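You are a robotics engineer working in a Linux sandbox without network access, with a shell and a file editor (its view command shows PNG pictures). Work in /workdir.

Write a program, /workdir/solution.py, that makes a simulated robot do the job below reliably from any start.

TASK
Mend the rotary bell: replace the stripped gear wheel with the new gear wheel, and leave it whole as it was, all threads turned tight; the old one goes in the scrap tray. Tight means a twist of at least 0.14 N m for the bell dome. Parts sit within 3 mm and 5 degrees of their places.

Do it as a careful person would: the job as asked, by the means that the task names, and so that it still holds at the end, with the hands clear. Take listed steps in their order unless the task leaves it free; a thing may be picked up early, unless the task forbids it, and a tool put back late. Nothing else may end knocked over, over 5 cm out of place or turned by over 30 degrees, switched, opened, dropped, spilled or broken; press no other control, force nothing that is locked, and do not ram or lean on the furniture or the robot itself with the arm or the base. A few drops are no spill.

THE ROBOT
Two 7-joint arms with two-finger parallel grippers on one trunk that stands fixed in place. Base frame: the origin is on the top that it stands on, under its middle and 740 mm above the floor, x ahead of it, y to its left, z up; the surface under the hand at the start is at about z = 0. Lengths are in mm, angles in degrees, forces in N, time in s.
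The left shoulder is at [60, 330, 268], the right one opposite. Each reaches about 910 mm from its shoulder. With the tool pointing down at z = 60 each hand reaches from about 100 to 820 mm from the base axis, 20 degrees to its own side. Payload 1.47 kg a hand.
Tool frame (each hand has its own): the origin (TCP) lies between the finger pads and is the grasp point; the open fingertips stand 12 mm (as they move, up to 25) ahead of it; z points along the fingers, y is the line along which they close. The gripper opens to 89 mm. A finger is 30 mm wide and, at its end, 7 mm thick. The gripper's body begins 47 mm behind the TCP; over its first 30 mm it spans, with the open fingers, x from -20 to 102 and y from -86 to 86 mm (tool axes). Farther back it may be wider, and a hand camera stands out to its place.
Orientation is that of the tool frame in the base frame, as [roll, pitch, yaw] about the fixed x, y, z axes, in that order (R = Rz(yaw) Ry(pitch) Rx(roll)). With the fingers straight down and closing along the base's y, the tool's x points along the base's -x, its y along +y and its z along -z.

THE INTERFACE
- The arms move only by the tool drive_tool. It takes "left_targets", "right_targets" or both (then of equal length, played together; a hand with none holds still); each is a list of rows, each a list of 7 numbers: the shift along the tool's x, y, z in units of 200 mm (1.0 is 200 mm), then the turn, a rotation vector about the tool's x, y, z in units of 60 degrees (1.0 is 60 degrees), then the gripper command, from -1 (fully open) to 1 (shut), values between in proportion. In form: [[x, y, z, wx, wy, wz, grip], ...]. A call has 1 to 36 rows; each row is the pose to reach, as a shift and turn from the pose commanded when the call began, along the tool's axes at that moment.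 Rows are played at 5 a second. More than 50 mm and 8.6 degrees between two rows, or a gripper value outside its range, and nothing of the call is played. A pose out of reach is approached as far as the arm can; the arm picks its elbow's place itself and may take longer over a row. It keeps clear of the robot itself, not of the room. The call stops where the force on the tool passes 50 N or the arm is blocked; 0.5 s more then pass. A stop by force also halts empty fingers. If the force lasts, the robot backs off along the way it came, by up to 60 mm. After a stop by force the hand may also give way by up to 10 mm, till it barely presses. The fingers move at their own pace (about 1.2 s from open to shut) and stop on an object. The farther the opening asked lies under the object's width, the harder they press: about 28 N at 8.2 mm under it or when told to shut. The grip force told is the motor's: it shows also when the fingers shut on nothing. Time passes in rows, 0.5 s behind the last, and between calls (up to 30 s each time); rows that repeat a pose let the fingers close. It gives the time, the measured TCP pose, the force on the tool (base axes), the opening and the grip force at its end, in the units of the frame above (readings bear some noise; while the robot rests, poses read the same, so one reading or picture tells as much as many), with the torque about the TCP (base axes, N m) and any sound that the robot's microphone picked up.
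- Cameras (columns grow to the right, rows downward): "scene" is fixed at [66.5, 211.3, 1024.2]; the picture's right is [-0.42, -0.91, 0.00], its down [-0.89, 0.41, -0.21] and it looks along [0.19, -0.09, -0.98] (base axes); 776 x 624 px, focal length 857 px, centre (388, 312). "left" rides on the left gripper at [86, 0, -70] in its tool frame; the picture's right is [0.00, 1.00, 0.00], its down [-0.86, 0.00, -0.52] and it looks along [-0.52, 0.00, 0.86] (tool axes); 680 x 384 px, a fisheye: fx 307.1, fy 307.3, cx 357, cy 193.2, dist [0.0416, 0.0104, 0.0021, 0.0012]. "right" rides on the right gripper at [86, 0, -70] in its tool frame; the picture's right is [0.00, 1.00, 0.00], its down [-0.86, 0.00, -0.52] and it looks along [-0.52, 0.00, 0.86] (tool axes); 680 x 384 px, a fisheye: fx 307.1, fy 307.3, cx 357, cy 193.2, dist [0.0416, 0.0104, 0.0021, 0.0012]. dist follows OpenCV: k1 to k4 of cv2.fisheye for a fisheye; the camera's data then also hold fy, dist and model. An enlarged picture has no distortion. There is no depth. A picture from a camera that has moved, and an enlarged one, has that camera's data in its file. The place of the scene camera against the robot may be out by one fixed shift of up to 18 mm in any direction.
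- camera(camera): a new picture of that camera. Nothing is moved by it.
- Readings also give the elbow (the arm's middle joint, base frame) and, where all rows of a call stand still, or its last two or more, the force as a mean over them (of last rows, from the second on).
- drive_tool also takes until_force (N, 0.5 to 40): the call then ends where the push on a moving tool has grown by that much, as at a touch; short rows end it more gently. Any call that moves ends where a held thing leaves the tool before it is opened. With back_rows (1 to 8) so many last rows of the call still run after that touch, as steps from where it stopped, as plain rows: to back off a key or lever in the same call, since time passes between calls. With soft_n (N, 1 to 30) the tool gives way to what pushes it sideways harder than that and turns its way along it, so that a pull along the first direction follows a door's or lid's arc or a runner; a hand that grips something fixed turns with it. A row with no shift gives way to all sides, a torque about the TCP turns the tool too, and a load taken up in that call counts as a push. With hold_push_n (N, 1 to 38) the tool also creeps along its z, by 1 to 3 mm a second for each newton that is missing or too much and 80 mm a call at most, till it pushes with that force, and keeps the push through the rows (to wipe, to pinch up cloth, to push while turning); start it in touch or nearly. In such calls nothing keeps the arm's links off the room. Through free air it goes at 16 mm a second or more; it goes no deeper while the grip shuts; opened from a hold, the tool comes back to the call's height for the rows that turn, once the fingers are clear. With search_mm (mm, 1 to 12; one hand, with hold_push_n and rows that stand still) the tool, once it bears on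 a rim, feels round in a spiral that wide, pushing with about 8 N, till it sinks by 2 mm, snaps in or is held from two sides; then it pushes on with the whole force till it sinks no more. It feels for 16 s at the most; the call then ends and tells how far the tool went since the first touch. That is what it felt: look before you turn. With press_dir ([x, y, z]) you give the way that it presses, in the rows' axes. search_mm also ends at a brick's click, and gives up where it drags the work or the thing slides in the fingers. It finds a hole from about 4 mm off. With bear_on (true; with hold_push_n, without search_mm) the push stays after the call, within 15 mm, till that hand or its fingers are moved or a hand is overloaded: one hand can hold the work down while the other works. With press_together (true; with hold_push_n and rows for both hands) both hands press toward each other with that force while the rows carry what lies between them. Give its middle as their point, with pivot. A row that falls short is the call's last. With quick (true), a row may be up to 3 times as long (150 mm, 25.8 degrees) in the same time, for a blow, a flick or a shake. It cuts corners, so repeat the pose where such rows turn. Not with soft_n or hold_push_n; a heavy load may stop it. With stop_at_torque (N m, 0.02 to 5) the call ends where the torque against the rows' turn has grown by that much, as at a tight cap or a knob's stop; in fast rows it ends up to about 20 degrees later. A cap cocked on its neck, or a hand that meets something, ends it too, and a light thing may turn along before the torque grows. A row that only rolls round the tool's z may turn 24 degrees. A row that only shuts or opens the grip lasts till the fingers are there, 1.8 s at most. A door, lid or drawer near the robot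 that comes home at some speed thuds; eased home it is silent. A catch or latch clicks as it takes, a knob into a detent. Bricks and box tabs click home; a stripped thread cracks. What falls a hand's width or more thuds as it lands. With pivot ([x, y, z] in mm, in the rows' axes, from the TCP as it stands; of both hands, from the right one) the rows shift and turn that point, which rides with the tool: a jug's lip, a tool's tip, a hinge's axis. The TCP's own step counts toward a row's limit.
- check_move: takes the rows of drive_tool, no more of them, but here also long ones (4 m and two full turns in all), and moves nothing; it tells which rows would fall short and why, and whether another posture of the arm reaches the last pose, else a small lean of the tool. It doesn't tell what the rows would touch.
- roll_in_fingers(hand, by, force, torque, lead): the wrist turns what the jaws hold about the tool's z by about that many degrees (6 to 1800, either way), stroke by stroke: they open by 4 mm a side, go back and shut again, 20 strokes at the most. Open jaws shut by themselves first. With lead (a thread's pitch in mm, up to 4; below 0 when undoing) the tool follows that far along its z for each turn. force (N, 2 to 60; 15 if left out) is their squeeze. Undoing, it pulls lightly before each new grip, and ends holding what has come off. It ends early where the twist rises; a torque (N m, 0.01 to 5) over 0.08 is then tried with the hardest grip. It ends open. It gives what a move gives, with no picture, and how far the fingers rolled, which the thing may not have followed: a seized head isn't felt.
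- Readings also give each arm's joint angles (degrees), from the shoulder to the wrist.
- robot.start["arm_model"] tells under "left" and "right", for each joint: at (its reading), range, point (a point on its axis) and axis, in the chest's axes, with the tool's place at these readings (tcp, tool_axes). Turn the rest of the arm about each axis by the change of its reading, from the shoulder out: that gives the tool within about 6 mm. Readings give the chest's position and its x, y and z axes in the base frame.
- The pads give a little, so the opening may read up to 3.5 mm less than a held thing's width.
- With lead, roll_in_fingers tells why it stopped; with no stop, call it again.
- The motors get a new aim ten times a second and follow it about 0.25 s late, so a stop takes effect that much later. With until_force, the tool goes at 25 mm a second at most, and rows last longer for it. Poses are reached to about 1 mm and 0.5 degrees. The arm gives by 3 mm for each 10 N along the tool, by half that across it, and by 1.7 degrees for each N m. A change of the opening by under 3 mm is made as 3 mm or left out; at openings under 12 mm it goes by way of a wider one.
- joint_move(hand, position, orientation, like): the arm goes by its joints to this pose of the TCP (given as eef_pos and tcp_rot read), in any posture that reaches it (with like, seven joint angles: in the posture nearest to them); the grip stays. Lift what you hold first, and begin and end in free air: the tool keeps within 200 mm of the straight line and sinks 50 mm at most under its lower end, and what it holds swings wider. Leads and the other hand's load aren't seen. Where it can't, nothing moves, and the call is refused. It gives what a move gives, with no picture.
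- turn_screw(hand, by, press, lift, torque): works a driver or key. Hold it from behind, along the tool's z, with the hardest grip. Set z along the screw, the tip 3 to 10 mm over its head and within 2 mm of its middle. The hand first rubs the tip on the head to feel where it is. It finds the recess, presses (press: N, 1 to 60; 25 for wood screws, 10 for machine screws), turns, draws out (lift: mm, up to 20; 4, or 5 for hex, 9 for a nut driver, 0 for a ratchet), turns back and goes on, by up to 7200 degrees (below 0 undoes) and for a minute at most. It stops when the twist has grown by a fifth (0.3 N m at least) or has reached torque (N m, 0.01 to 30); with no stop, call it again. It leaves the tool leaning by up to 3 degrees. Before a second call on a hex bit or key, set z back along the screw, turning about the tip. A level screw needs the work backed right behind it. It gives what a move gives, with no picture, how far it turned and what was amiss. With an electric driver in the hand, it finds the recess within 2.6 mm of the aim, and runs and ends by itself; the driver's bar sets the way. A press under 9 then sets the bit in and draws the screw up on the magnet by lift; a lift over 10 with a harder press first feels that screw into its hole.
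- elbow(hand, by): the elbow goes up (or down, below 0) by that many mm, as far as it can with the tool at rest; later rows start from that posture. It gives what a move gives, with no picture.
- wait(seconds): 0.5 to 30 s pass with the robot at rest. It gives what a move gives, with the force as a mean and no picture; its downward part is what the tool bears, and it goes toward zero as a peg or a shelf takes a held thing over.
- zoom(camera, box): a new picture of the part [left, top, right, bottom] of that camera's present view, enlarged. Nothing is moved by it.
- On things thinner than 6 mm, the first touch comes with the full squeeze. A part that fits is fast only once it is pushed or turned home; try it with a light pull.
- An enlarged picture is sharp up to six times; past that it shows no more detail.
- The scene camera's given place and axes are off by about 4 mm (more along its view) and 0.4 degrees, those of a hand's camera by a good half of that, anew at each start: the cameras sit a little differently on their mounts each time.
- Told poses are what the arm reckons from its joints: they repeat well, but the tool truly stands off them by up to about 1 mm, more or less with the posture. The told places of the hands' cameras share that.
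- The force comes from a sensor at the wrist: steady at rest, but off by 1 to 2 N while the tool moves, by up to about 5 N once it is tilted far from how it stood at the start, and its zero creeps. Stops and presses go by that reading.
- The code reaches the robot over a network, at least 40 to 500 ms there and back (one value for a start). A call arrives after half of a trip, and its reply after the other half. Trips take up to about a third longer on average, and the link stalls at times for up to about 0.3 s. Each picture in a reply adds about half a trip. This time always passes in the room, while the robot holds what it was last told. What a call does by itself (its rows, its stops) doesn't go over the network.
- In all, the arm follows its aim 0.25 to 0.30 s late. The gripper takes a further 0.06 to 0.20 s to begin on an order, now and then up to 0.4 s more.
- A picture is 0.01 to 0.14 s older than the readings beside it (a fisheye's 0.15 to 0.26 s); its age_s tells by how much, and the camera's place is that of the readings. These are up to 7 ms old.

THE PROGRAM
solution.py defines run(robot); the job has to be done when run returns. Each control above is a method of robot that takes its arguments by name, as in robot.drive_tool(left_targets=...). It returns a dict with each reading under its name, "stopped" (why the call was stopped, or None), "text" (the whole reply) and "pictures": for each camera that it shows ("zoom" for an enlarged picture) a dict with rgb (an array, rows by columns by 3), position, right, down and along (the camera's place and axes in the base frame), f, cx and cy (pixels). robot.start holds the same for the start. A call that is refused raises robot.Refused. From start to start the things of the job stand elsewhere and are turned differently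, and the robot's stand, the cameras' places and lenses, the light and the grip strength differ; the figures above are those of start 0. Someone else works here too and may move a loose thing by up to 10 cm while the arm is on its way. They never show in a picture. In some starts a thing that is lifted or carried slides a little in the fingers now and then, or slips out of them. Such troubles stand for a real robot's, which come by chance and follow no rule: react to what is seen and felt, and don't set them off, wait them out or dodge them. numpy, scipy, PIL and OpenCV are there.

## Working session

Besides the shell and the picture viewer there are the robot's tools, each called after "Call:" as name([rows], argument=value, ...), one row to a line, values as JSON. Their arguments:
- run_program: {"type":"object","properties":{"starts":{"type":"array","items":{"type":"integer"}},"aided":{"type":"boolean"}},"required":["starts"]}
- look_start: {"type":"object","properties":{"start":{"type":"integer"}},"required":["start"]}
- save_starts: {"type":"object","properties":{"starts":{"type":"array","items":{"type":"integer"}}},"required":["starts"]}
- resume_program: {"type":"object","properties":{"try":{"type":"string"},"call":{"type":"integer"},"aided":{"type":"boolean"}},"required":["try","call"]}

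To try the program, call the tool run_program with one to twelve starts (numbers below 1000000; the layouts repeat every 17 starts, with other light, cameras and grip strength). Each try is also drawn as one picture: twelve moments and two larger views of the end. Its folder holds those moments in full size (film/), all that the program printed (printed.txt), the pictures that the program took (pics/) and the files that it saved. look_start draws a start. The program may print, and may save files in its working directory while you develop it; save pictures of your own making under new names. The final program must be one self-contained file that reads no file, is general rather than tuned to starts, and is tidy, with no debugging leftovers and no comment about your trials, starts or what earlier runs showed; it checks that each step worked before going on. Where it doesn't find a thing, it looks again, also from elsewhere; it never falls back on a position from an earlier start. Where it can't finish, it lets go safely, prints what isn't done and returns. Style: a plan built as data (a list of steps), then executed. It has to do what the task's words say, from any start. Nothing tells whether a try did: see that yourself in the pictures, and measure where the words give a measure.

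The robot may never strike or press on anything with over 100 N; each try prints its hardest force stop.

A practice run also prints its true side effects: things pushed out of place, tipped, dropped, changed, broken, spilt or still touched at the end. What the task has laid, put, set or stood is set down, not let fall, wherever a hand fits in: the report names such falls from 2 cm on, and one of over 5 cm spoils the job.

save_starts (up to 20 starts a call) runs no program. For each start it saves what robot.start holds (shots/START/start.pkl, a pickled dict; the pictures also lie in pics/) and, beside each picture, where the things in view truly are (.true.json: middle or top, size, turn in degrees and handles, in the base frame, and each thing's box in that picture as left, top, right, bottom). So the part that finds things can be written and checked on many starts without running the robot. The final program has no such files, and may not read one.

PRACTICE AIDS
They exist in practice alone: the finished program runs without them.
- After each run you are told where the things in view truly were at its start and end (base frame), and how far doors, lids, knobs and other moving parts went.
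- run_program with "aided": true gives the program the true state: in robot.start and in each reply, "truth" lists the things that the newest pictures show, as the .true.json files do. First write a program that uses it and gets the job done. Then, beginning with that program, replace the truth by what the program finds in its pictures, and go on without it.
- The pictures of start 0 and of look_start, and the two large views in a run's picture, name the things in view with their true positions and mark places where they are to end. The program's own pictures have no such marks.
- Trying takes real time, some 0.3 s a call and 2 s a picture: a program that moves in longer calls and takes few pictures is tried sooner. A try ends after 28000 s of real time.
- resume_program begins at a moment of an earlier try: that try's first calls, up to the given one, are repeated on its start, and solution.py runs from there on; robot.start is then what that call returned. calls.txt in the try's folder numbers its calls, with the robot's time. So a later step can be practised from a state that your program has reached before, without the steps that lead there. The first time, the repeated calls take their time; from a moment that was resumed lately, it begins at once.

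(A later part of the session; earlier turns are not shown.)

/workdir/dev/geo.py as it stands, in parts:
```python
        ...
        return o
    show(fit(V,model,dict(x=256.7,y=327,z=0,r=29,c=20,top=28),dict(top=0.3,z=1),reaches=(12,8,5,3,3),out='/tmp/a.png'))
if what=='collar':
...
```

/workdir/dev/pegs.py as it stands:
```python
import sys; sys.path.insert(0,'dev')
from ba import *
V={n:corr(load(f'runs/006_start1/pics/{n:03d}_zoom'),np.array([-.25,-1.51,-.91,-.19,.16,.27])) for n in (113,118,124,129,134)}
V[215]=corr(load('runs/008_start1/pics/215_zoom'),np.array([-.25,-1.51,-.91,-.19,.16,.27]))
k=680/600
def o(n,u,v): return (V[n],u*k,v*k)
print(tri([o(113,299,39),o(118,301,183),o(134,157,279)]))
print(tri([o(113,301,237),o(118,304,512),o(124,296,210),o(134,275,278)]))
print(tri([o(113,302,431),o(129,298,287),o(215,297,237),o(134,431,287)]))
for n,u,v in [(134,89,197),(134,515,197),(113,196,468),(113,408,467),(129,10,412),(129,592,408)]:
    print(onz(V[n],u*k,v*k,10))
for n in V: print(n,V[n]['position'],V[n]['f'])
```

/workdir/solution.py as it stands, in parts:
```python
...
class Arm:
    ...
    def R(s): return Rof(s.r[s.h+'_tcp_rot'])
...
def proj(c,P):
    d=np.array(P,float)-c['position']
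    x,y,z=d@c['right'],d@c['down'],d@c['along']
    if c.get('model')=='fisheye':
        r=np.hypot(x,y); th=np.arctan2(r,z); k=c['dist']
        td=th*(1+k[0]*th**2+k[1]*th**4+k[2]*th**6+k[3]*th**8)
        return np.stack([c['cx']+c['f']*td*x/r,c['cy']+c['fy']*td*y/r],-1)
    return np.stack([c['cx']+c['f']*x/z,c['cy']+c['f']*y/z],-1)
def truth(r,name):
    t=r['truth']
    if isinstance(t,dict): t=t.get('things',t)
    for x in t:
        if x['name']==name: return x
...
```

```bash
mkdir -p /workdir/dev/src && cd /workdir && cat > dev/src/a_geometry.py <<'E'
"""Mend the rotary bell: swap its stripped gear wheel for the new one.

The left arm does the whole job and finds everything with its hand camera.
Lengths are in mm, angles in degrees, forces in N and twists in N m.
"""
import math
from dataclasses import dataclass
from typing import Callable

import cv2
import numpy as np
from scipy.ndimage import map_coordinates
from scipy.spatial.transform import Rotation


# ------------------------------------------------------------------ geometry

def turn(x=0.0, y=0.0, z=0.0):
    """The rotation matrix of a rotation vector."""
    return Rotation.from_rotvec([x, y, z], degrees=True).as_matrix()


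def turn_vector(matrix):
    return Rotation.from_matrix(matrix).as_rotvec(degrees=True)


def wrap(angle, period=360.0):
    """The same angle, as near to zero as the period allows."""
    return (angle + period / 2) % period - period / 2


def heading(angle):
    """The level unit vector at this yaw."""
    return np.array([math.cos(math.radians(angle)), math.sin(math.radians(angle)), 0.0])


def distance(a, b):
    """The level distance between two points."""
    return math.hypot(a[0] - b[0], a[1] - b[1])


class Pose:
    """A rigid frame: origin p and axes R."""

    def __init__(self, p=(0, 0, 0), R=None):
        self.p = np.array(p, float)
        self.R = np.eye(3) if R is None else np.array(R, float)

    def __matmul__(self, other):
        return Pose(self.apply(other.p), self.R @ other.R)

    def apply(self, points):
        return np.asarray(points, float) @ self.R.T + self.p

    def inverse(self):
        return Pose(-self.R.T @ self.p, self.R.T)

    def shifted(self, shift):
        return Pose(self.p + shift, self.R)

    def raised(self, rise):
        return self.shifted([0, 0, rise])

    def at_height(self, z):
        return self.raised(z - self.p[2])

    def spun(self, angle):
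        return Pose(self.p, turn(z=angle) @ self.R)

    @property
    def yaw(self):
        return math.degrees(math.atan2(self.R[1, 0], self.R[0, 0]))

    @property
    def tilt(self):
        return math.degrees(math.acos(min(1.0, self.R[2, 2])))


def upright(point, yaw=0.0):
    return Pose(point, turn(z=yaw))


def hand_pose(point, yaw):
    """The tool pointing straight down; its camera stands out opposite to heading(yaw)."""
    return Pose(point, turn(z=yaw) @ np.diag([-1.0, 1.0, -1.0]))


def fingertip_lead(opening):
    """How far the fingertips stand ahead of the TCP at this opening."""
    return float(np.interp(opening, [0, 12, 20, 30, 40, 58, 70, 89],
                           [24.6, 25.3, 25.6, 25.1, 24.4, 21.7, 18.8, 12.3]))


E
cat > dev/src/b_shapes.py <<'E'
# -------------------------------------------------------------------- shapes
# An outline gives the edges of a thing that an eye sees, as rows of
# [point, tangent] in the thing's own frame (origin in the middle of its foot).

def arc(radius, z, facing=0.0, span=180.0, count=32, centre=(0, 0)):
    angles = np.radians(facing + span * ((2 * np.arange(count) + 1) / count - 1))
    cos, sin, zero = np.cos(angles), np.sin(angles), np.zeros(count)
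    return np.stack([centre[0] + radius * cos, centre[1] + radius * sin, zero + z,
                     -sin, cos, zero], axis=1)


def line(start, end, count):
    start, end = np.array(start, float), np.array(end, float)
    points = start + np.outer((np.arange(count) + 0.5) / count, end - start)
    return np.hstack([points, np.tile((end - start) / np.linalg.norm(end - start), (count, 1))])


def bearing(eye, centre=(0, 0)):
    return math.degrees(math.atan2(eye[1] - centre[1], eye[0] - centre[0]))


def flanks(radius, low, high, eye, count=4, centre=(0, 0)):
    """The two contour lines of an upright cylinder."""
    side = math.degrees(math.acos(min(1.0, radius / max(distance(eye, centre), 1e-6))))
    feet = [np.array([*centre, 0]) + radius * heading(bearing(eye, centre) + s) for s in (side, -side)]
    return np.vstack([line(foot + [0, 0, low], foot + [0, 0, high], count) for foot in feet])


def dome_outline(eye):
    """The near rim of the skirt and the contour of the half ellipsoid above it."""
    radii, middle = np.array([29.0, 29.0, 17.8]), np.array([0, 0, 10.2])
    ray = (eye - middle) / radii
    reach = np.linalg.norm(ray)
    across = heading(bearing(eye) + 90)
    up = np.cross(ray / reach, across)
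    angles = np.radians(np.linspace(-8, 188, 90))[:, None]
    rim = np.cos(angles) * across + np.sin(angles) * up
    points = middle + radii * (ray / reach ** 2 + math.sqrt(1 - 1 / reach ** 2) * rim)
    tangents = radii * (np.cos(angles) * up - np.sin(angles) * across) / radii[0]
    return np.vstack([np.hstack([points, tangents]), arc(29.0, 0, bearing(eye), 68, 64)])


def collar_outline(eye):
    near = bearing(eye)
    return np.vstack([arc(6.0, 7.7, near + 180, 80, 28), arc(6.0, 0.45, near, 70, 26),
                      arc(3.44, 8.0, near, 110, 22), arc(5.7, 8.0, near, 70, 14),
                      flanks(6.0, 0.8, 7.4, eye)])


def striker_outline(eye):
    """Its bar lies along x, with a washer at each end."""
    edges = [arc(2.9, 16.0, bearing(eye), 110, 14)]
    for side in (-1, 1):
        centre = (17.08 * side, 0)
        edges += [arc(5.28, 17.4, centre=centre), arc(2.18, 17.4, count=14, centre=centre),
                  arc(8.0, 16.0, 90 * side, 42, 10)]
    return np.vstack(edges)


def gear_teeth(z):
    edges = []
    for tooth in range(24):
        out, across = heading(15 * tooth), heading(15 * tooth + 90)
        edges += [arc(GEAR_TIP, z, 15 * tooth, count=1), arc(GEAR_ROOT, z, 15 * tooth + 7.5, count=1)]
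        edges += [line(9.0 * out + side * GEAR_W1 * across + [0, 0, z],
                       10.0 * out + side * GEAR_W2 * across + [0, 0, z], 2) for side in (-1, 1)]
    return np.vstack(edges)


GEAR_TIP, GEAR_ROOT, GEAR_W1, GEAR_W2 = 10.3, 8.85, 0.7, 0.4
GEAR_TOP_EDGES = np.vstack([gear_teeth(11.0), arc(2.3, 11.0, count=36)])
GEAR_FOOT_EDGES = gear_teeth(0.0)


def gear_outline(eye):
    facing = GEAR_FOOT_EDGES[:, :3] @ heading(bearing(eye)) > 7.5
    return np.vstack([GEAR_TOP_EDGES, GEAR_FOOT_EDGES[facing]])


def peg_outline(eye, height, centre=(0, 0)):
    near = bearing(eye, centre)
    return np.vstack([arc(1.53, height, count=16, centre=centre), arc(2.2, 0, near, 70, 8, centre),
                      flanks(2.2, 0.3, height - 0.8, eye, round(height), centre)])


BOARD_TOP = 10.0
PEGS = {"low": (-52.0, 3.3), "middle": (-10.3, 5.1), "tall": (43.9, 10.2)}


def board_outline(eye):
    """The top face, with its length along x, and the pegs on it."""
    edges = []
    for side in (-1, 1):
        edges += [line([-66, 29.74 * side, BOARD_TOP], [66, 29.74 * side, BOARD_TOP], 40),
                  line([69.7 * side, -26, BOARD_TOP], [69.7 * side, 26, BOARD_TOP], 24)]
    for along, height in PEGS.values():
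        edges.append(peg_outline(eye, height, (along, 0)) + [0, 0, BOARD_TOP, 0, 0, 0])
    return np.vstack(edges)


E
cat > dev/src/c_vision.py <<'E'
# -------------------------------------------------------------------- vision

CAMERA_MOUNT = Pose([85.8, 0, -70.7], turn(y=-31.13) @ turn(z=90))


class View:
    """A picture of the hand camera and the pose it was taken from."""

    def __init__(self, picture, correction, opening):
        axes = np.array([picture["right"], picture["down"], picture["along"]], float).T
        self.told = Pose(picture["position"], Rotation.from_matrix(axes).as_matrix())
        self.tool = self.told @ CAMERA_MOUNT.inverse()
        self.camera = self.told @ correction
        self.opening = opening
        self.focal = np.array([picture["f"], picture.get("fy", picture["f"])], float)
        self.centre = np.array([picture["cx"], picture["cy"]], float) - 0.5
        self.distortion = picture["dist"] if picture.get("model") == "fisheye" else None
        self.rgb = np.asarray(picture["rgb"], np.float32)
        smooth = cv2.GaussianBlur(np.log(self.rgb + 20), (0, 0), 1.5)
        dv, du = np.gradient(smooth, axis=(0, 1))
        self.tensor = np.stack([(du * du).sum(2), 2 * (du * dv).sum(2), (dv * dv).sum(2)], axis=-1)
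        self.grain = max(float(np.median(np.sqrt(self.tensor[..., 0] + self.tensor[..., 2]))), 1e-3)

    def project(self, points, camera=None):
        camera = camera or self.camera
        local = (points - camera.p) @ camera.R
        plane = local[..., :2] / np.maximum(local[..., 2:], 1e-3)
        if self.distortion is not None:
            radius = np.linalg.norm(plane, axis=-1, keepdims=True) + 1e-9
            angle = np.arctan(radius)
            plane = plane * angle * np.polyval([*self.distortion[::-1], 1], angle ** 2) / radius
        return plane * self.focal + self.centre

    def scale(self, point):
        """Pixels to the millimetre at this point."""
        return self.focal[0] / np.linalg.norm(point - self.camera.p)

    def sees(self, points):
        """Which points lie in the picture and are not behind a finger."""
        pixels = self.project(points)
        inside = ((pixels > 4) & (pixels < np.array(self.rgb.shape[1::-1]) - 5)).all(axis=-1)
        x, y, z = np.moveaxis(self.tool.inverse().apply(points) - CAMERA_MOUNT.p, -1, 0)
        enters = (CAMERA_MOUNT.p[0] - 16) / np.maximum(-x, 1e-3)
        leaves = np.minimum((fingertip_lead(self.opening) + 1.5 - CAMERA_MOUNT.p[2]) / np.maximum(z, 1e-3), 1)
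        return inside & ((enters > leaves) | (np.abs(y) * leaves < self.opening / 2 - 0.2))

    def edges(self, outline, pose):
        """The outline's points in sight (thing's frame) and their normals in the picture."""
        edges = outline(pose.inverse().apply(self.camera.p))
        edges = edges[self.sees(pose.apply(edges[:, :3]))]
        along = (self.project(pose.apply(edges[:, :3] + 0.1 * edges[:, 3:]))
                 - self.project(pose.apply(edges[:, :3])))
        along /= np.linalg.norm(along, axis=1, keepdims=True) + 1e-9
        return edges[:, :3], along[:, ::-1] * [1, -1]

    def evidence(self, tensor, nu, nv):
        """The contrast across this normal, and from 0 to 1 how much it looks like such an edge."""
        uu, uv, vv = np.moveaxis(tensor, -1, 0)
        across = np.sqrt(np.maximum(uu * nu * nu + uv * nu * nv + vv * nv * nv, 0))
        along = np.sqrt(np.maximum(uu * nv * nv - uv * nu * nv + vv * nu * nu, 0))
        excess = np.maximum(across - 1.5 * along, 0)
        return across, excess / (excess + 1.5 * self.grain)

    def nearest_edges(self, pixels, normals, reach):
        """For each pixel, the offset along its normal to the likeliest edge, and that edge's weight."""
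        offsets = np.arange(-math.ceil(reach) - 1, math.ceil(reach) + 1.5)
        samples = pixels[:, None] + offsets[None, :, None] * normals[:, None]
        tensor = np.stack([map_coordinates(self.tensor[..., k], [samples[..., 1], samples[..., 0]],
                                           order=1, mode="nearest") for k in range(3)], axis=-1)
        across, weight = self.evidence(tensor, normals[:, :1], normals[:, 1:])
        before, here, after = across[:, :-2], across[:, 1:-1], across[:, 2:]
        weight = weight[:, 1:-1] * ((here >= before) & (here > after))
        offset = offsets[1:-1] + 0.5 * (before - after) / np.minimum(before - 2 * here + after, -1e-9)
        best = np.arange(len(pixels)), np.argmax(weight / (1 + np.minimum(offset / reach, 9) ** 2), axis=1)
        return np.clip(offset[best], -reach - 1, reach + 1), weight[best]


@dataclass
class Fit:
    pose: Pose
    score: float
    camera_change: Pose


def grid(*spans, step):
    """All shifts within these half-widths along x, y and z."""
    axes = [np.arange(-round(span / step), round(span / step) + 1) * step for span in spans]
    return np.stack(np.meshgrid(*axes), axis=-1).reshape(-1, 3)


def scan(view, outline, poses, shifts, step):
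    """For each pose, the shift at which its outline lies best on edges; the best come first."""
    blur = max(1.0, 0.5 * step * view.scale(poses[0].p))
    directions = np.radians(np.arange(12) * 15.0)
    maps = np.stack([cv2.GaussianBlur(view.evidence(view.tensor, math.cos(a), math.sin(a))[1], (0, 0), blur)
                     for a in directions])
    maps[:, [0, -1], :] = maps[:, :, [0, -1]] = 0
    limit = np.array(maps.shape[:0:-1]) - 1
    found = []
    for pose in poses:
        points, normals = view.edges(outline, pose)
        if len(points) < 12:
            continue
        bins = np.round(np.degrees(np.arctan2(normals[:, 1], normals[:, 0])) / 15).astype(int) % 12
        pixels = np.clip(np.round(view.project(pose.apply(points) + shifts[:, None])), 0, limit).astype(int)
        scores = maps[bins, pixels[..., 1], pixels[..., 0]].mean(axis=1)
        found.append((scores.max(), pose.shifted(shifts[scores.argmax()])))
    return [pose for _, pose in sorted(found, key=lambda item: -item[0])]


def refine(views, outline, pose, spread, axes=np.eye(3), camera_spread=(0,) * 6, expected=None,
           reaches=(0.8, 0.5, 0.35, 0.25, 0.25)):
    """Pulls an outline onto the edges in the views.

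    spread tells how far the pose may lie from the expected one in shift and
    turn along the axes; camera_spread does so for the camera on its mount.
    """
    spread = np.array([*spread, *camera_spread], float)
    free = np.flatnonzero(spread)
    origin = expected or pose
    state = np.zeros(12)
    state[:6] = [*(axes.T @ (pose.p - origin.p)), *(axes.T @ turn_vector(pose.R @ origin.R.T))]

    def unpack(x):
        return (Pose(origin.p + axes @ x[:3], turn(*(axes @ x[3:6])) @ origin.R),
                Pose(x[6:9], turn(*x[9:])))

    def misfit(x):
        moved, change = unpack(x)
        return np.concatenate([
            ((view.project(moved.apply(points), view.camera @ change) - targets) * normals).sum(axis=1) / scale
            for view, scale, points, normals, targets in matches])

    for reach in reaches:
        pose, change = unpack(state)
        matches, weights = [], []
        for view in views:
            points, normals = view.edges(outline, pose)
            pixels, scale = view.project(pose.apply(points), view.camera @ change), view.scale(pose.p)
            offsets, weight = view.nearest_edges(pixels, normals, max(reach * scale, 2.0))
            matches.append((view, scale, points, normals, pixels + offsets[:, None] * normals))
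            weights.append(weight)
        weights = np.concatenate(weights)
        if len(weights) < 12:
            return Fit(pose, 0.0, change)
        errors = misfit(state)
        slopes = np.stack([(misfit(state + 0.01 * np.eye(12)[k]) - errors) / 0.01 for k in free], axis=1)
        for _ in range(4):
            trust = 6000 * len(views) / len(weights) * weights / (1 + (3 * errors / reach) ** 2)
            step = -np.linalg.solve((slopes.T * trust) @ slopes + np.diag(spread[free] ** -2),
                                    slopes.T @ (trust * errors) + state[free] * spread[free] ** -2)
            state[free] += step
            errors = errors + slopes @ step
    tolerance = max(0.15, 1.2 / views[0].scale(pose.p))
    pose, change = unpack(state)
    return Fit(pose, float(np.mean(weights * np.exp(-0.5 * (errors / tolerance) ** 2))), change)


E
cat > dev/build.sh <<'E'
#!/bin/bash
# build.sh [extra files...] : concatenates the sources into solution.py
cd /workdir
cat dev/src/*.py > dev/sol.py
cat dev/sol.py "$@" > solution.py
E
chmod +x dev/build.sh; cat dev/src/*.py > dev/sol.py
cat > dev/vt.py <<'E'
import sys,json,glob,time; sys.path.insert(0,'/workdir/dev')
from sol import *
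import sol
from PIL import Image
def load(p):
    p=p.replace('.png','').replace('.json','')
    c=json.load(open(p+'.json')); c['rgb']=np.array(Image.open(p+'.png').convert('RGB')); return c
CAL1=Pose([-.25,-1.51,-.91],turn(-.19,.16,.27))
def V(p,cal=None,op=89): return View(load(p),cal or Pose(),op)
def draw(view,outline,fit,txt=''):
    im=np.clip((view.rgb/255)**0.7*255,0,255).astype(np.uint8).copy()
    pts,n=view.edges(outline,fit.pose)
    for a in view.project(fit.pose.apply(pts),view.camera@fit.camera_change): cv2.circle(im,(int(a[0]*16),int(a[1]*16)),20,(0,255,0),-1,cv2.LINE_AA,4)
    cv2.putText(im,f'{txt} {fit.score:.2f}',(5,22),0,0.7,(255,255,0),2)
    return im
def sheet(ims,out='/tmp/a.png',nc=4,size=None):
    if size: ims=[cv2.resize(i,(int(size*i.shape[1]/i.shape[0]),size),interpolation=cv2.INTER_AREA) for i in ims]
    H=max(i.shape[0] for i in ims); W=max(i.shape[1] for i in ims)
    ims=[np.pad(i,((0,H-i.shape[0]),(0,W-i.shape[1]),(0,0))) for i in ims]
    ims+=[np.zeros_like(ims[0])]*(-len(ims)%nc)
    Image.fromarray(np.vstack([np.hstack(ims[i:i+nc]) for i in range(0,len(ims),nc)])).save(out)
def ps(p): return f'{np.round(p.p,2)} yaw {p.yaw:.1f} tilt {p.tilt:.1f}'
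def cs(p): return f'{np.round(p.p,2)} {np.round(turn_vector(p.R),2)}'
RUNS=sorted(glob.glob('/workdir/runs/01[89]_start*'))
def zooms(r): return sorted(glob.glob(r+'/pics/*zoom.png'))
E
cat > /tmp/t1.py <<'E'
from vt import *
ims=[]
for r in RUNS:
    T=json.load(open(r+'/truth.json')); B=np.array(T['bell dome']['centre'])-[0,0,14]
    vs=[V(z) for z in zooms(r)[:3]]
    t=time.time(); ps_=[]
    for v in vs:
        p=scan(v,dome_outline,[upright(B+[3,-4,0])],grid(10,10,0,step=0.5),0.5)[0]
        f=refine([v],dome_outline,p,(5,5,0,0,0,0)); ps_.append(f.pose.p); print('   ',ps(f.pose),round(f.score,2),round(v.grain,4))
        ims.append(draw(v,dome_outline,f,r[-7:]))
    print(r,B,(ps_[0]+ps_[2])/2,time.time()-t)
sheet(ims,nc=6,size=340)
E
cd dev && python3 /tmp/t1.py 2>&1 || PYTHONPATH=/workdir/dev python3 /tmp/t1.py
```

```text
Traceback (most recent call last):
  File "/tmp/t1.py", line 1, in <module>
    from vt import *
ModuleNotFoundError: No module named 'vt'Traceback (most recent call last):
  File "/tmp/t1.py", line 1, in <module>
    from vt import *
  File "/workdir/dev/vt.py", line 2, in <module>
    from sol import *
  File "/workdir/dev/sol.py", line 10, in <module>
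    import cv2
ModuleNotFoundError: No module named 'cv2'
```

```bash
cd /workdir; echo $PYTHONPATH; mkdir -p dev/old; mv dev/e*.py dev/t1.py dev/pegs.py dev/old/; mv /tmp/t1.py dev/t_dome.py; python3 dev/t_dome.py
```

```text
    [269.94  67.92  60.  ] yaw 0.0 tilt 0.0 0.39 0.0039
    [270.1   72.11  60.  ] yaw 0.0 tilt 0.0 0.48 0.0048
    [265.63  71.65  60.  ] yaw 0.0 tilt 0.0 0.37 0.0049
/workdir/runs/018_start3 [268.  70.  60.] [267.7845397   69.78293147  60.        ] 0.5314264297485352
    [318.93 116.09  60.  ] yaw 0.0 tilt 0.0 0.15 0.004
    [318.06 118.69  60.  ] yaw 0.0 tilt 0.0 0.24 0.0057
    [319.67 110.39  60.  ] yaw 0.0 tilt 0.0 0.15 0.0044
/workdir/runs/019_start17 [318. 120.  60.] [319.30218808 113.24173676  60.        ] 0.5082330703735352
    [314.72 169.27  60.  ] yaw 0.0 tilt 0.0 0.38 0.0048
    [318.17 166.38  60.  ] yaw 0.0 tilt 0.0 0.33 0.007
    [321.72 170.07  60.  ] yaw 0.0 tilt 0.0 0.36 0.0053
/workdir/runs/019_start19 [318. 170.  60.] [318.22113317 169.66873618  60.        ] 0.5106182098388672
    [318.03  21.31  60.  ] yaw 0.0 tilt 0.0 0.39 0.0105
    [316.7   20.91  60.  ] yaw 0.0 tilt 0.0 0.41 0.0125
    [317.08  19.55  60.  ] yaw 0.0 tilt 0.0 0.39 0.0116
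/workdir/runs/019_start21 [318.  20.  60.] [317.55288289  20.43033998  60.        ] 0.49752235412597656
    [267.21  69.78  60.  ] yaw 0.0 tilt 0.0 0.37 0.0068
    [269.2   69.76  60.  ] yaw 0.0 tilt 0.0 0.48 0.0082
    [268.21  72.21  60.  ] yaw 0.0 tilt 0.0 0.36 0.0078
/workdir/runs/019_start22 [268.  70.  60.] [267.70898576  70.99456281  60.        ] 0.4736149311065674
    [269.02 168.96  60.  ] yaw 0.0 tilt 0.0 0.47 0.0069
    [269.85 171.14  60.  ] yaw 0.0 tilt 0.0 0.41 0.0086
    [266.91 171.72  60.  ] yaw 0.0 tilt 0.0 0.3 0.0069
/workdir/runs/019_start23 [268. 170.  60.] [267.96632247 170.33767494  60.        ] 0.5323023796081543
    [320.03  21.68  60.  ] yaw 0.0 tilt 0.0 0.27 0.0046
    [316.35  21.8   60.  ] yaw 0.0 tilt 0.0 0.32 0.0058
    [314.48  18.64  60.  ] yaw 0.0 tilt 0.0 0.29 0.0046
/workdir/runs/019_start24 [318.  20.  60.] [317.25330226  20.1588639   60.        ] 0.533867359161377
    [316.14 119.7   60.  ] yaw 0.0 tilt 0.0 0.6 0.0041
    [318.11 118.4   60.  ] yaw 0.0 tilt 0.0 0.61 0.0061
    [319.29 120.38  60.  ] yaw 0.0 tilt 0.0 0.54 0.0043
/workdir/runs/019_start25 [318. 120.  60.] [317.71928329 120.04137506  60.        ] 0.482729434967041
    [318.57 120.18  60.  ] yaw 0.0 tilt 0.0 0.28 0.0066
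    [318.58 119.58  60.  ] yaw 0.0 tilt 0.0 0.32 0.0068
    [316.84 120.37  60.  ] yaw 0.0 tilt 0.0 0.22 0.0066
/workdir/runs/019_start26 [318. 120.  60.] [317.70619646 120.27773442  60.        ] 0.5429441928863525
```

View /tmp/a.png

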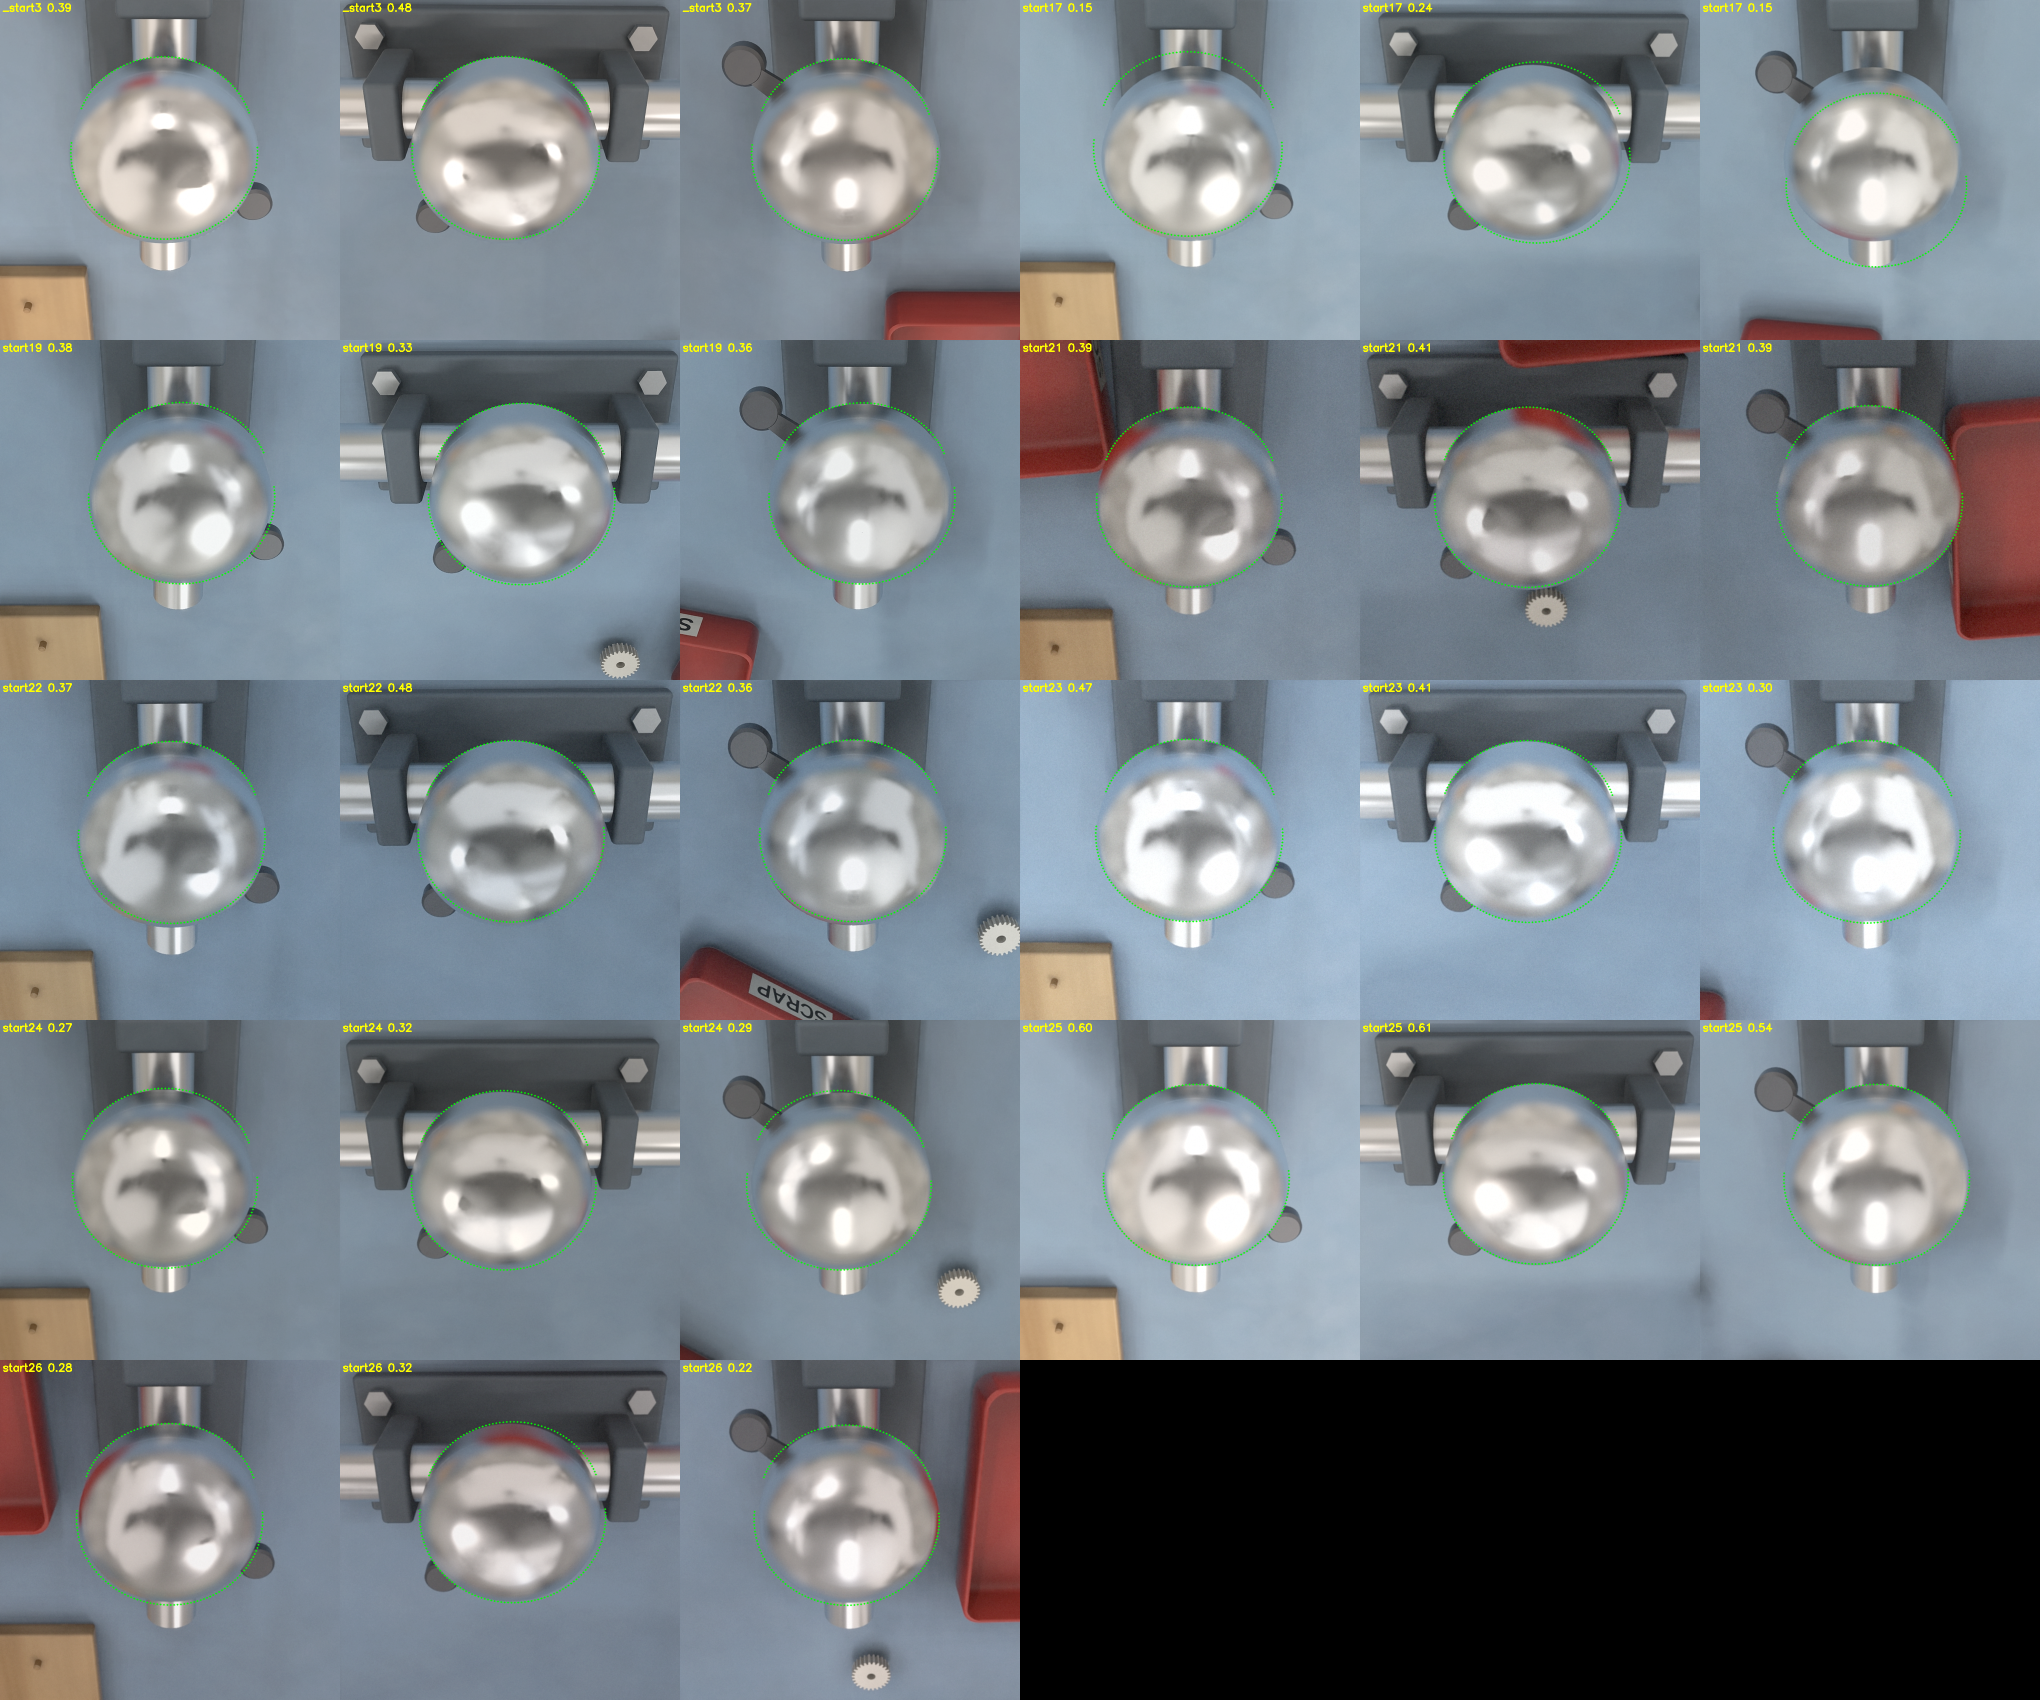

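```bash
cd /workdir; cat > dev/t_dome.py <<'E'
from vt import *
ims=[]
for r in RUNS:
    T=json.load(open(r+'/truth.json')); B=np.array(T['bell dome']['centre'])-[0,0,14]
    vs=[V(z) for z in zooms(r)[:3]]
    t=time.time(); ps_=[]
    print(r,B,T['bell dome']['size'],load(sorted(glob.glob(r+'/pics/*left.png'))[1])['f'])
    for v in vs:
        ray=B-v.camera.p; ray/=np.linalg.norm(ray)
        p=scan(v,dome_outline,[upright(B+[3,-4,0]+ray*d) for d in range(-12,13,2)],grid(10,10,0,step=0.5),0.5)[0]
        f=refine([v],dome_outline,p,(5,5,5,0,0,0)); ps_.append(f.pose.p); print('   ',np.round(v.camera.R.T@(B-f.pose.p),2),round(f.score,2),round(v.grain,4))
        ims.append(draw(v,dome_outline,f,r[-7:]))
    print((ps_[0]+ps_[2])/2,time.time()-t)
sheet(ims,nc=6,size=340)
E
python3 dev/t_dome.py; python3 - <<E
import json
for n in (0,3):
    print(json.load(open(f'/workdir/shots/{n}/pics/000_left.json')))
print(json.load(open('/workdir/runs/019_start17/pics/000_left.json')))
print(json.load(open('/workdir/runs/019_start17/pics/016_zoom.json')))
print(json.load(open('/workdir/runs/019_start25/pics/000_left.json')))
E
```

```text
/workdir/runs/018_start3 [268.  70.  60.] [58.0, 58.0, 28.0] 307.1
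    [2.05 2.   0.16] 0.47 0.0039
    [2.11 1.9  0.59] 0.5 0.0048
    [1.92 0.9  3.13] 0.63 0.0049
[268.06613959  70.29919057  60.65936652] 1.700688123703003
/workdir/runs/019_start17 [318. 120.  60.] [58.0, 58.0, 28.0] 307.1
    [ 0.09  0.84 -6.59] 0.74 0.004
    [ 0.01  0.38 -6.17] 0.76 0.0057
    [-0.42  0.23 -6.89] 0.58 0.0044
[318.25482665 119.64691834  53.96477568] 1.7055749893188477
/workdir/runs/019_start19 [318. 170.  60.] [58.0, 58.0, 28.0] 307.1
    [-2.84  0.71 -1.45] 0.7 0.0048
    [-3.54  0.55 -1.85] 0.77 0.007
    [-3.2   0.14 -1.82] 0.59 0.0053
[318.17818363 169.66934359  58.38656336] 1.6785564422607422
/workdir/runs/019_start21 [318.  20.  60.] [58.0, 58.0, 28.0] 307.1
    [ 0.06 -1.57  1.18] 0.54 0.0105
    [ 0.87 -0.73 -2.35] 0.48 0.0125
    [ 1.04 -0.72  1.35] 0.48 0.0116
[317.50973359  20.40061072  61.67302432] 1.7016215324401855
/workdir/runs/019_start22 [268.  70.  60.] [58.0, 58.0, 28.0] 307.1
    [-0.57 -0.56  3.3 ] 0.63 0.0068
    [-0.29  0.84  1.52] 0.5 0.0082
    [-0.39  2.18 -0.14] 0.42 0.0078
[267.91255742  70.27610216  60.93231745] 1.435671091079712
/workdir/runs/019_start23 [268. 170.  60.] [58.0, 58.0, 28.0] 307.1
    [ 1.23  1.02 -0.4 ] 0.63 0.0069
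    [ 1.59  1.78 -0.76] 0.57 0.0086
    [ 1.09  1.85 -0.7 ] 0.5 0.0069
[268.07154915 170.27731794  58.78752467] 1.6064841747283936
/workdir/runs/019_start24 [318.  20.  60.] [58.0, 58.0, 28.0] 307.1
    [ 2.72 -1.39 -3.4 ] 0.61 0.0046
    [ 2.54 -1.21 -3.81] 0.67 0.0058
    [ 2.74 -1.28 -3.63] 0.63 0.0046
[317.98654449  19.98390949  57.67255228] 1.6338677406311035
/workdir/runs/019_start25 [318. 120.  60.] [58.0, 58.0, 28.0] 307.1
    [-1.99  1.18 -3.7 ] 0.45 0.0041
    [-1.66 -0.1   0.93] 0.73 0.0061
    [-1.3   0.15  1.  ] 0.62 0.0043
[317.66029519 120.76984253  58.49704806] 1.5912611484527588
/workdir/runs/019_start26 [318. 120.  60.] [58.0, 58.0, 28.0] 307.1
    [ 0.61  0.56 -3.12] 0.6 0.0066
    [ 0.39  0.62 -3.08] 0.7 0.0068
    [ 0.61  2.04 -8.29] 0.39 0.0066
[318.00715291 119.28404955  54.44738003] 1.6082382202148438
{'position': [327.5, 337.5, 368.3], 'right': [-0.0013, 1.0, -0.0013], 'down': [0.8554, 0.0018, 0.5179], 'along': [0.5179, -0.0004, -0.8554], 'f': 307.1, 'cx': 357.0, 'cy': 193.2, 'fy': 307.3, 'dist': [0.0416, 0.0104, 0.0021, 0.0012], 'model': 'fisheye', 'age_s': 0.197}
{'position': [256.5, 189.6, 439.3], 'right': [0.0022, 1.0, -0.001], 'down': [0.8549, -0.0013, 0.5188], 'along': [0.5188, -0.002, -0.8549], 'f': 307.1, 'cx': 357.0, 'cy': 193.2, 'fy': 307.3, 'dist': [0.0416, 0.0104, 0.0021, 0.0012], 'model': 'fisheye', 'age_s': 0.217}
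{'position': [265.6, 301.9, 454.9], 'right': [-0.0005, 1.0, -0.0014], 'down': [0.8558, 0.0011, 0.5173], 'along': [0.5173, -0.001, -0.8558], 'f': 307.1, 'cx': 357.0, 'cy': 193.2, 'fy': 307.3, 'dist': [0.0416, 0.0104, 0.0021, 0.0012], 'model': 'fisheye', 'age_s': 0.172}
{'position': [317.6, 34.8, 220.1], 'right': [-1.0, 0.001, -0.0001], 'down': [0.0008, 0.8548, 0.5189], 'along': [0.0006, 0.5189, -0.8548], 'f': 1098.1, 'cx': 343.8, 'cy': 360.5, 'age_s': 0.192}
{'position': [302.6, 251.4, 421.4], 'right': [0.0, 1.0, -0.0019], 'down': [0.8564, 0.0011, 0.5163], 'along': [0.5163, -0.0016, -0.8564], 'f': 307.1, 'cx': 357.0, 'cy': 193.2, 'fy': 307.3, 'dist': [0.0416, 0.0104, 0.0021, 0.0012], 'model': 'fisheye', 'age_s': 0.221}
```

```bash
cd /workdir; python3 - <<'E'
import re
s=open('dev/src/c_vision.py').read()
s=s.replace('''    """For each pose, the shift at which its outline lies best on edges; the best come first."""''','''    """For each pose, how well its outline lies on edges at the best shift, and the pose so shifted."""''')
s=s.replace('''        if len(points) < 12:
            continue
''','''        if len(points) < 12:
            found.append((0.0, pose))
            continue
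''')
s=s.replace('''    return [pose for _, pose in sorted(found, key=lambda item: -item[0])]
''','''    return found


def match(view, outline, poses, spans, spread, step=0.5, axes=np.eye(3), expected=None):
    """The best fit of an outline within these spans of any of the poses."""
    found = sorted(scan(view, outline, poses, grid(*spans, step=step) @ axes.T, step), key=lambda item: -item[0])
    fits = [refine([view], outline, pose, spread, axes, expected=expected) for _, pose in found[:4]]
    return max(fits, key=lambda fit: fit.score)
''')
s+='''def calibrate(views, outline, guess):
    """Finds a round thing and the camera's unknown place on its mount from views at several yaws."""
    depths = np.arange(-12, 12.1, 1.5)
    scans = []
    for view in views:
        ray = (guess.p - view.camera.p) / (guess.p - view.camera.p)[2]
        scans.append(scan(view, outline, [guess.shifted(ray * depth) for depth in depths],
                          grid(12, 12, 0, step=0.6), 0.6))
    fits = []
    for index in np.argsort([-sum(score for score, _ in level) for level in zip(*scans)])[:4]:
        slopes = np.vstack([np.hstack([np.eye(3)[:, :2], -view.camera.R]) for view in views])
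        seen = np.concatenate([found[index][1].p - guess.p for found in scans])
        answer = np.linalg.lstsq(slopes, seen, rcond=None)[0]
        fits.append(refine(views, outline, guess.shifted([*answer[:2], 0]), (9, 9, 0, 0, 0, 0),
                           camera_spread=(2.5, 2.5, 4, 0.25, 0.25, 0.25), camera_shift=answer[2:],
                           reaches=(1.5, 1.0, 0.6, 0.4, 0.3)))
    return max(fits, key=lambda fit: fit.score)


'''
s=s.replace('''camera_spread=(0,) * 6, expected=None,
           reaches=''','''expected=None,
           camera_spread=(0,) * 6, camera_shift=(0, 0, 0), reaches=''')
s=s.replace('''    state = np.zeros(12)
    state[:6] = [*(axes.T @ (pose.p - origin.p)), *(axes.T @ turn_vector(pose.R @ origin.R.T))]
''','''    state = np.array([*(axes.T @ (pose.p - origin.p)), *(axes.T @ turn_vector(pose.R @ origin.R.T)),
                      *camera_shift, 0, 0, 0])
''')
open('dev/src/c_vision.py','w').write(s)
E
cat dev/src/*.py > dev/sol.py
cat > dev/t_dome.py <<'E'
from vt import *
import pickle
ims=[]; cals={}
for r in RUNS:
    T=json.load(open(r+'/truth.json')); B=np.array(T['bell dome']['centre'])-[0,0,14]
    vs=[V(z) for z in zooms(r)[:3]]
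    t=time.time()
    f=calibrate(vs,dome_outline,upright(B+[3,-4,0]))
    print(r[-8:],B,ps(f.pose),round(f.score,2),cs(f.camera_change),round(time.time()-t,1))
    cals[r]=(f.camera_change.p,f.camera_change.R)
    for v in vs: ims.append(draw(v,dome_outline,f,r[-7:]))
    v=V(zooms(r)[3],f.camera_change); P=np.array(T['bell parts board']['centre'])*[1,1,0]
    g=match(v,board_outline,[upright(P,y) for y in (86,88,90,92,94,266,268,270,272,274)],(5,5,0),(3,3,2,0,0,3),step=0.7); print('    board',P,ps(g.pose),round(g.score,2))
    ims.append(draw(v,board_outline,g))
    v=V(zooms(r)[5],f.camera_change); P=np.array(T['new gear wheel']['centre'])*[1,1,0]
    g=match(v,gear_outline,[upright(P,y) for y in np.arange(0,15,2.5)],(8,8,0),(3,3,2,0,0,3),step=0.4); print('    gear',P,T['new gear wheel']['yaw']%15,ps(g.pose),round(g.score,2))
    ims.append(draw(v,gear_outline,g)[170:510,170:510])
pickle.dump(cals,open('dev/cals.pkl','wb'))
sheet(ims,nc=10,size=200)
sheet(ims[4::5]+[i[170:510,170:510] for i in ims[3::5]][:3],'/tmp/b.png',nc=4,size=500)
E
python3 dev/t_dome.py
```

```text
8_start3 [268.  70.  60.] [268.14  69.82  60.  ] yaw 0.0 tilt 0.0 0.57 [2.04 2.02 4.54] [0.43 0.01 0.  ] 1.4
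    board [338. 240.   0.] [338.32 239.21  -0.  ] yaw 89.7 tilt 0.0 0.74
    gear [103. -21.   0.] 5.0 [ 1.0304e+02 -2.1680e+01 -1.0000e-01] yaw 0.4 tilt 0.0 0.35
_start17 [318. 120.  60.] [317.84 119.73  60.  ] yaw 0.0 tilt 0.0 0.6 [ 0.63  1.8  -6.6 ] [ 0.38 -0.11 -0.11] 1.4
    board [388. 290.   0.] [387.68 288.96  -0.49] yaw 89.9 tilt 0.0 0.69
    gear [189.  12.   0.] 10.0 [189.14  10.79  -0.58] yaw -0.2 tilt 0.0 0.34
_start19 [318. 170.  60.] [318.16 169.65  60.  ] yaw 0.0 tilt 0.0 0.68 [-2.93  1.65 -1.73] [ 0.39 -0.04 -0.02] 1.4
    board [388. 340.   0.] [387.96 339.56  -0.68] yaw 90.0 tilt 0.0 0.72
    gear [184. 115.   0.] 9.0 [1.8404e+02 1.1392e+02 1.6000e-01] yaw 2.8 tilt 0.0 0.34
_start21 [318.  20.  60.] [317.54  20.45  60.  ] yaw 0.0 tilt 0.0 0.5 [0.28 0.23 1.16] [0.44 0.08 0.04] 1.3
    board [388. 190.   0.] [ 3.8752e+02  1.8974e+02 -1.2000e-01] yaw 90.3 tilt 0.0 0.65
    gear [224.  12.   0.] 3.0 [ 2.2404e+02  1.1990e+01 -1.8000e-01] yaw 7.9 tilt 0.0 0.31
_start22 [268.  70.  60.] [267.85  71.    60.  ] yaw 0.0 tilt 0.0 0.47 [-0.88  1.24  3.91] [0.32 0.15 0.1 ] 1.3
    board [338. 240.   0.] [3.3773e+02 2.4023e+02 3.1000e-01] yaw 90.1 tilt 0.0 0.73
    gear [340. -18.   0.] 9.0 [339.36 -17.53   0.61] yaw 12.2 tilt 0.0 0.34
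_start23 [268. 170.  60.] [268.18 170.41  60.  ] yaw 0.0 tilt 0.0 0.54 [ 0.98  2.17 -0.56] [0.23 0.04 0.01] 1.4
    board [338. 340.   0.] [ 3.3856e+02  3.3973e+02 -1.6000e-01] yaw 89.9 tilt 0.0 0.65
    gear [265. -40.   0.] 11.0 [265.31 -39.57  -0.43] yaw 5.5 tilt 0.0 0.32
_start24 [318.  20.  60.] [318.04  20.    60.  ] yaw 0.0 tilt 0.0 0.62 [ 2.26  0.21 -3.81] [0.47 0.14 0.04] 1.4
    board [388. 190.   0.] [ 3.8782e+02  1.8895e+02 -1.4000e-01] yaw 90.0 tilt 0.0 0.7
    gear [376. -73.   0.] 9.0 [ 3.7581e+02 -7.3640e+01  9.0000e-02] yaw 0.6 tilt 0.0 0.33
_start25 [318. 120.  60.] [317.73 120.02  60.  ] yaw 0.0 tilt 0.0 0.71 [-1.54  1.93  0.91] [ 0.58 -0.02 -0.01] 1.4
    board [388. 290.   0.] [ 3.8768e+02  2.8879e+02 -3.5000e-01] yaw 90.1 tilt 0.0 0.68
    gear [218.  23.   0.] 6.0 [218.13  22.11  -0.53] yaw 12.8 tilt 0.0 0.33
_start26 [318. 120.  60.] [317.97 120.12  60.  ] yaw 0.0 tilt 0.0 0.54 [ 0.49  1.09 -3.03] [0.14 0.   0.09] 1.9
    board [388. 290.   0.] [3.8760e+02 2.8907e+02 1.0000e-02] yaw 90.3 tilt 0.0 0.7
    gear [330.  -8.   0.] 0.0 [ 3.2942e+02 -8.0900e+00 -2.3000e-01] yaw 7.7 tilt 0.0 0.32
```

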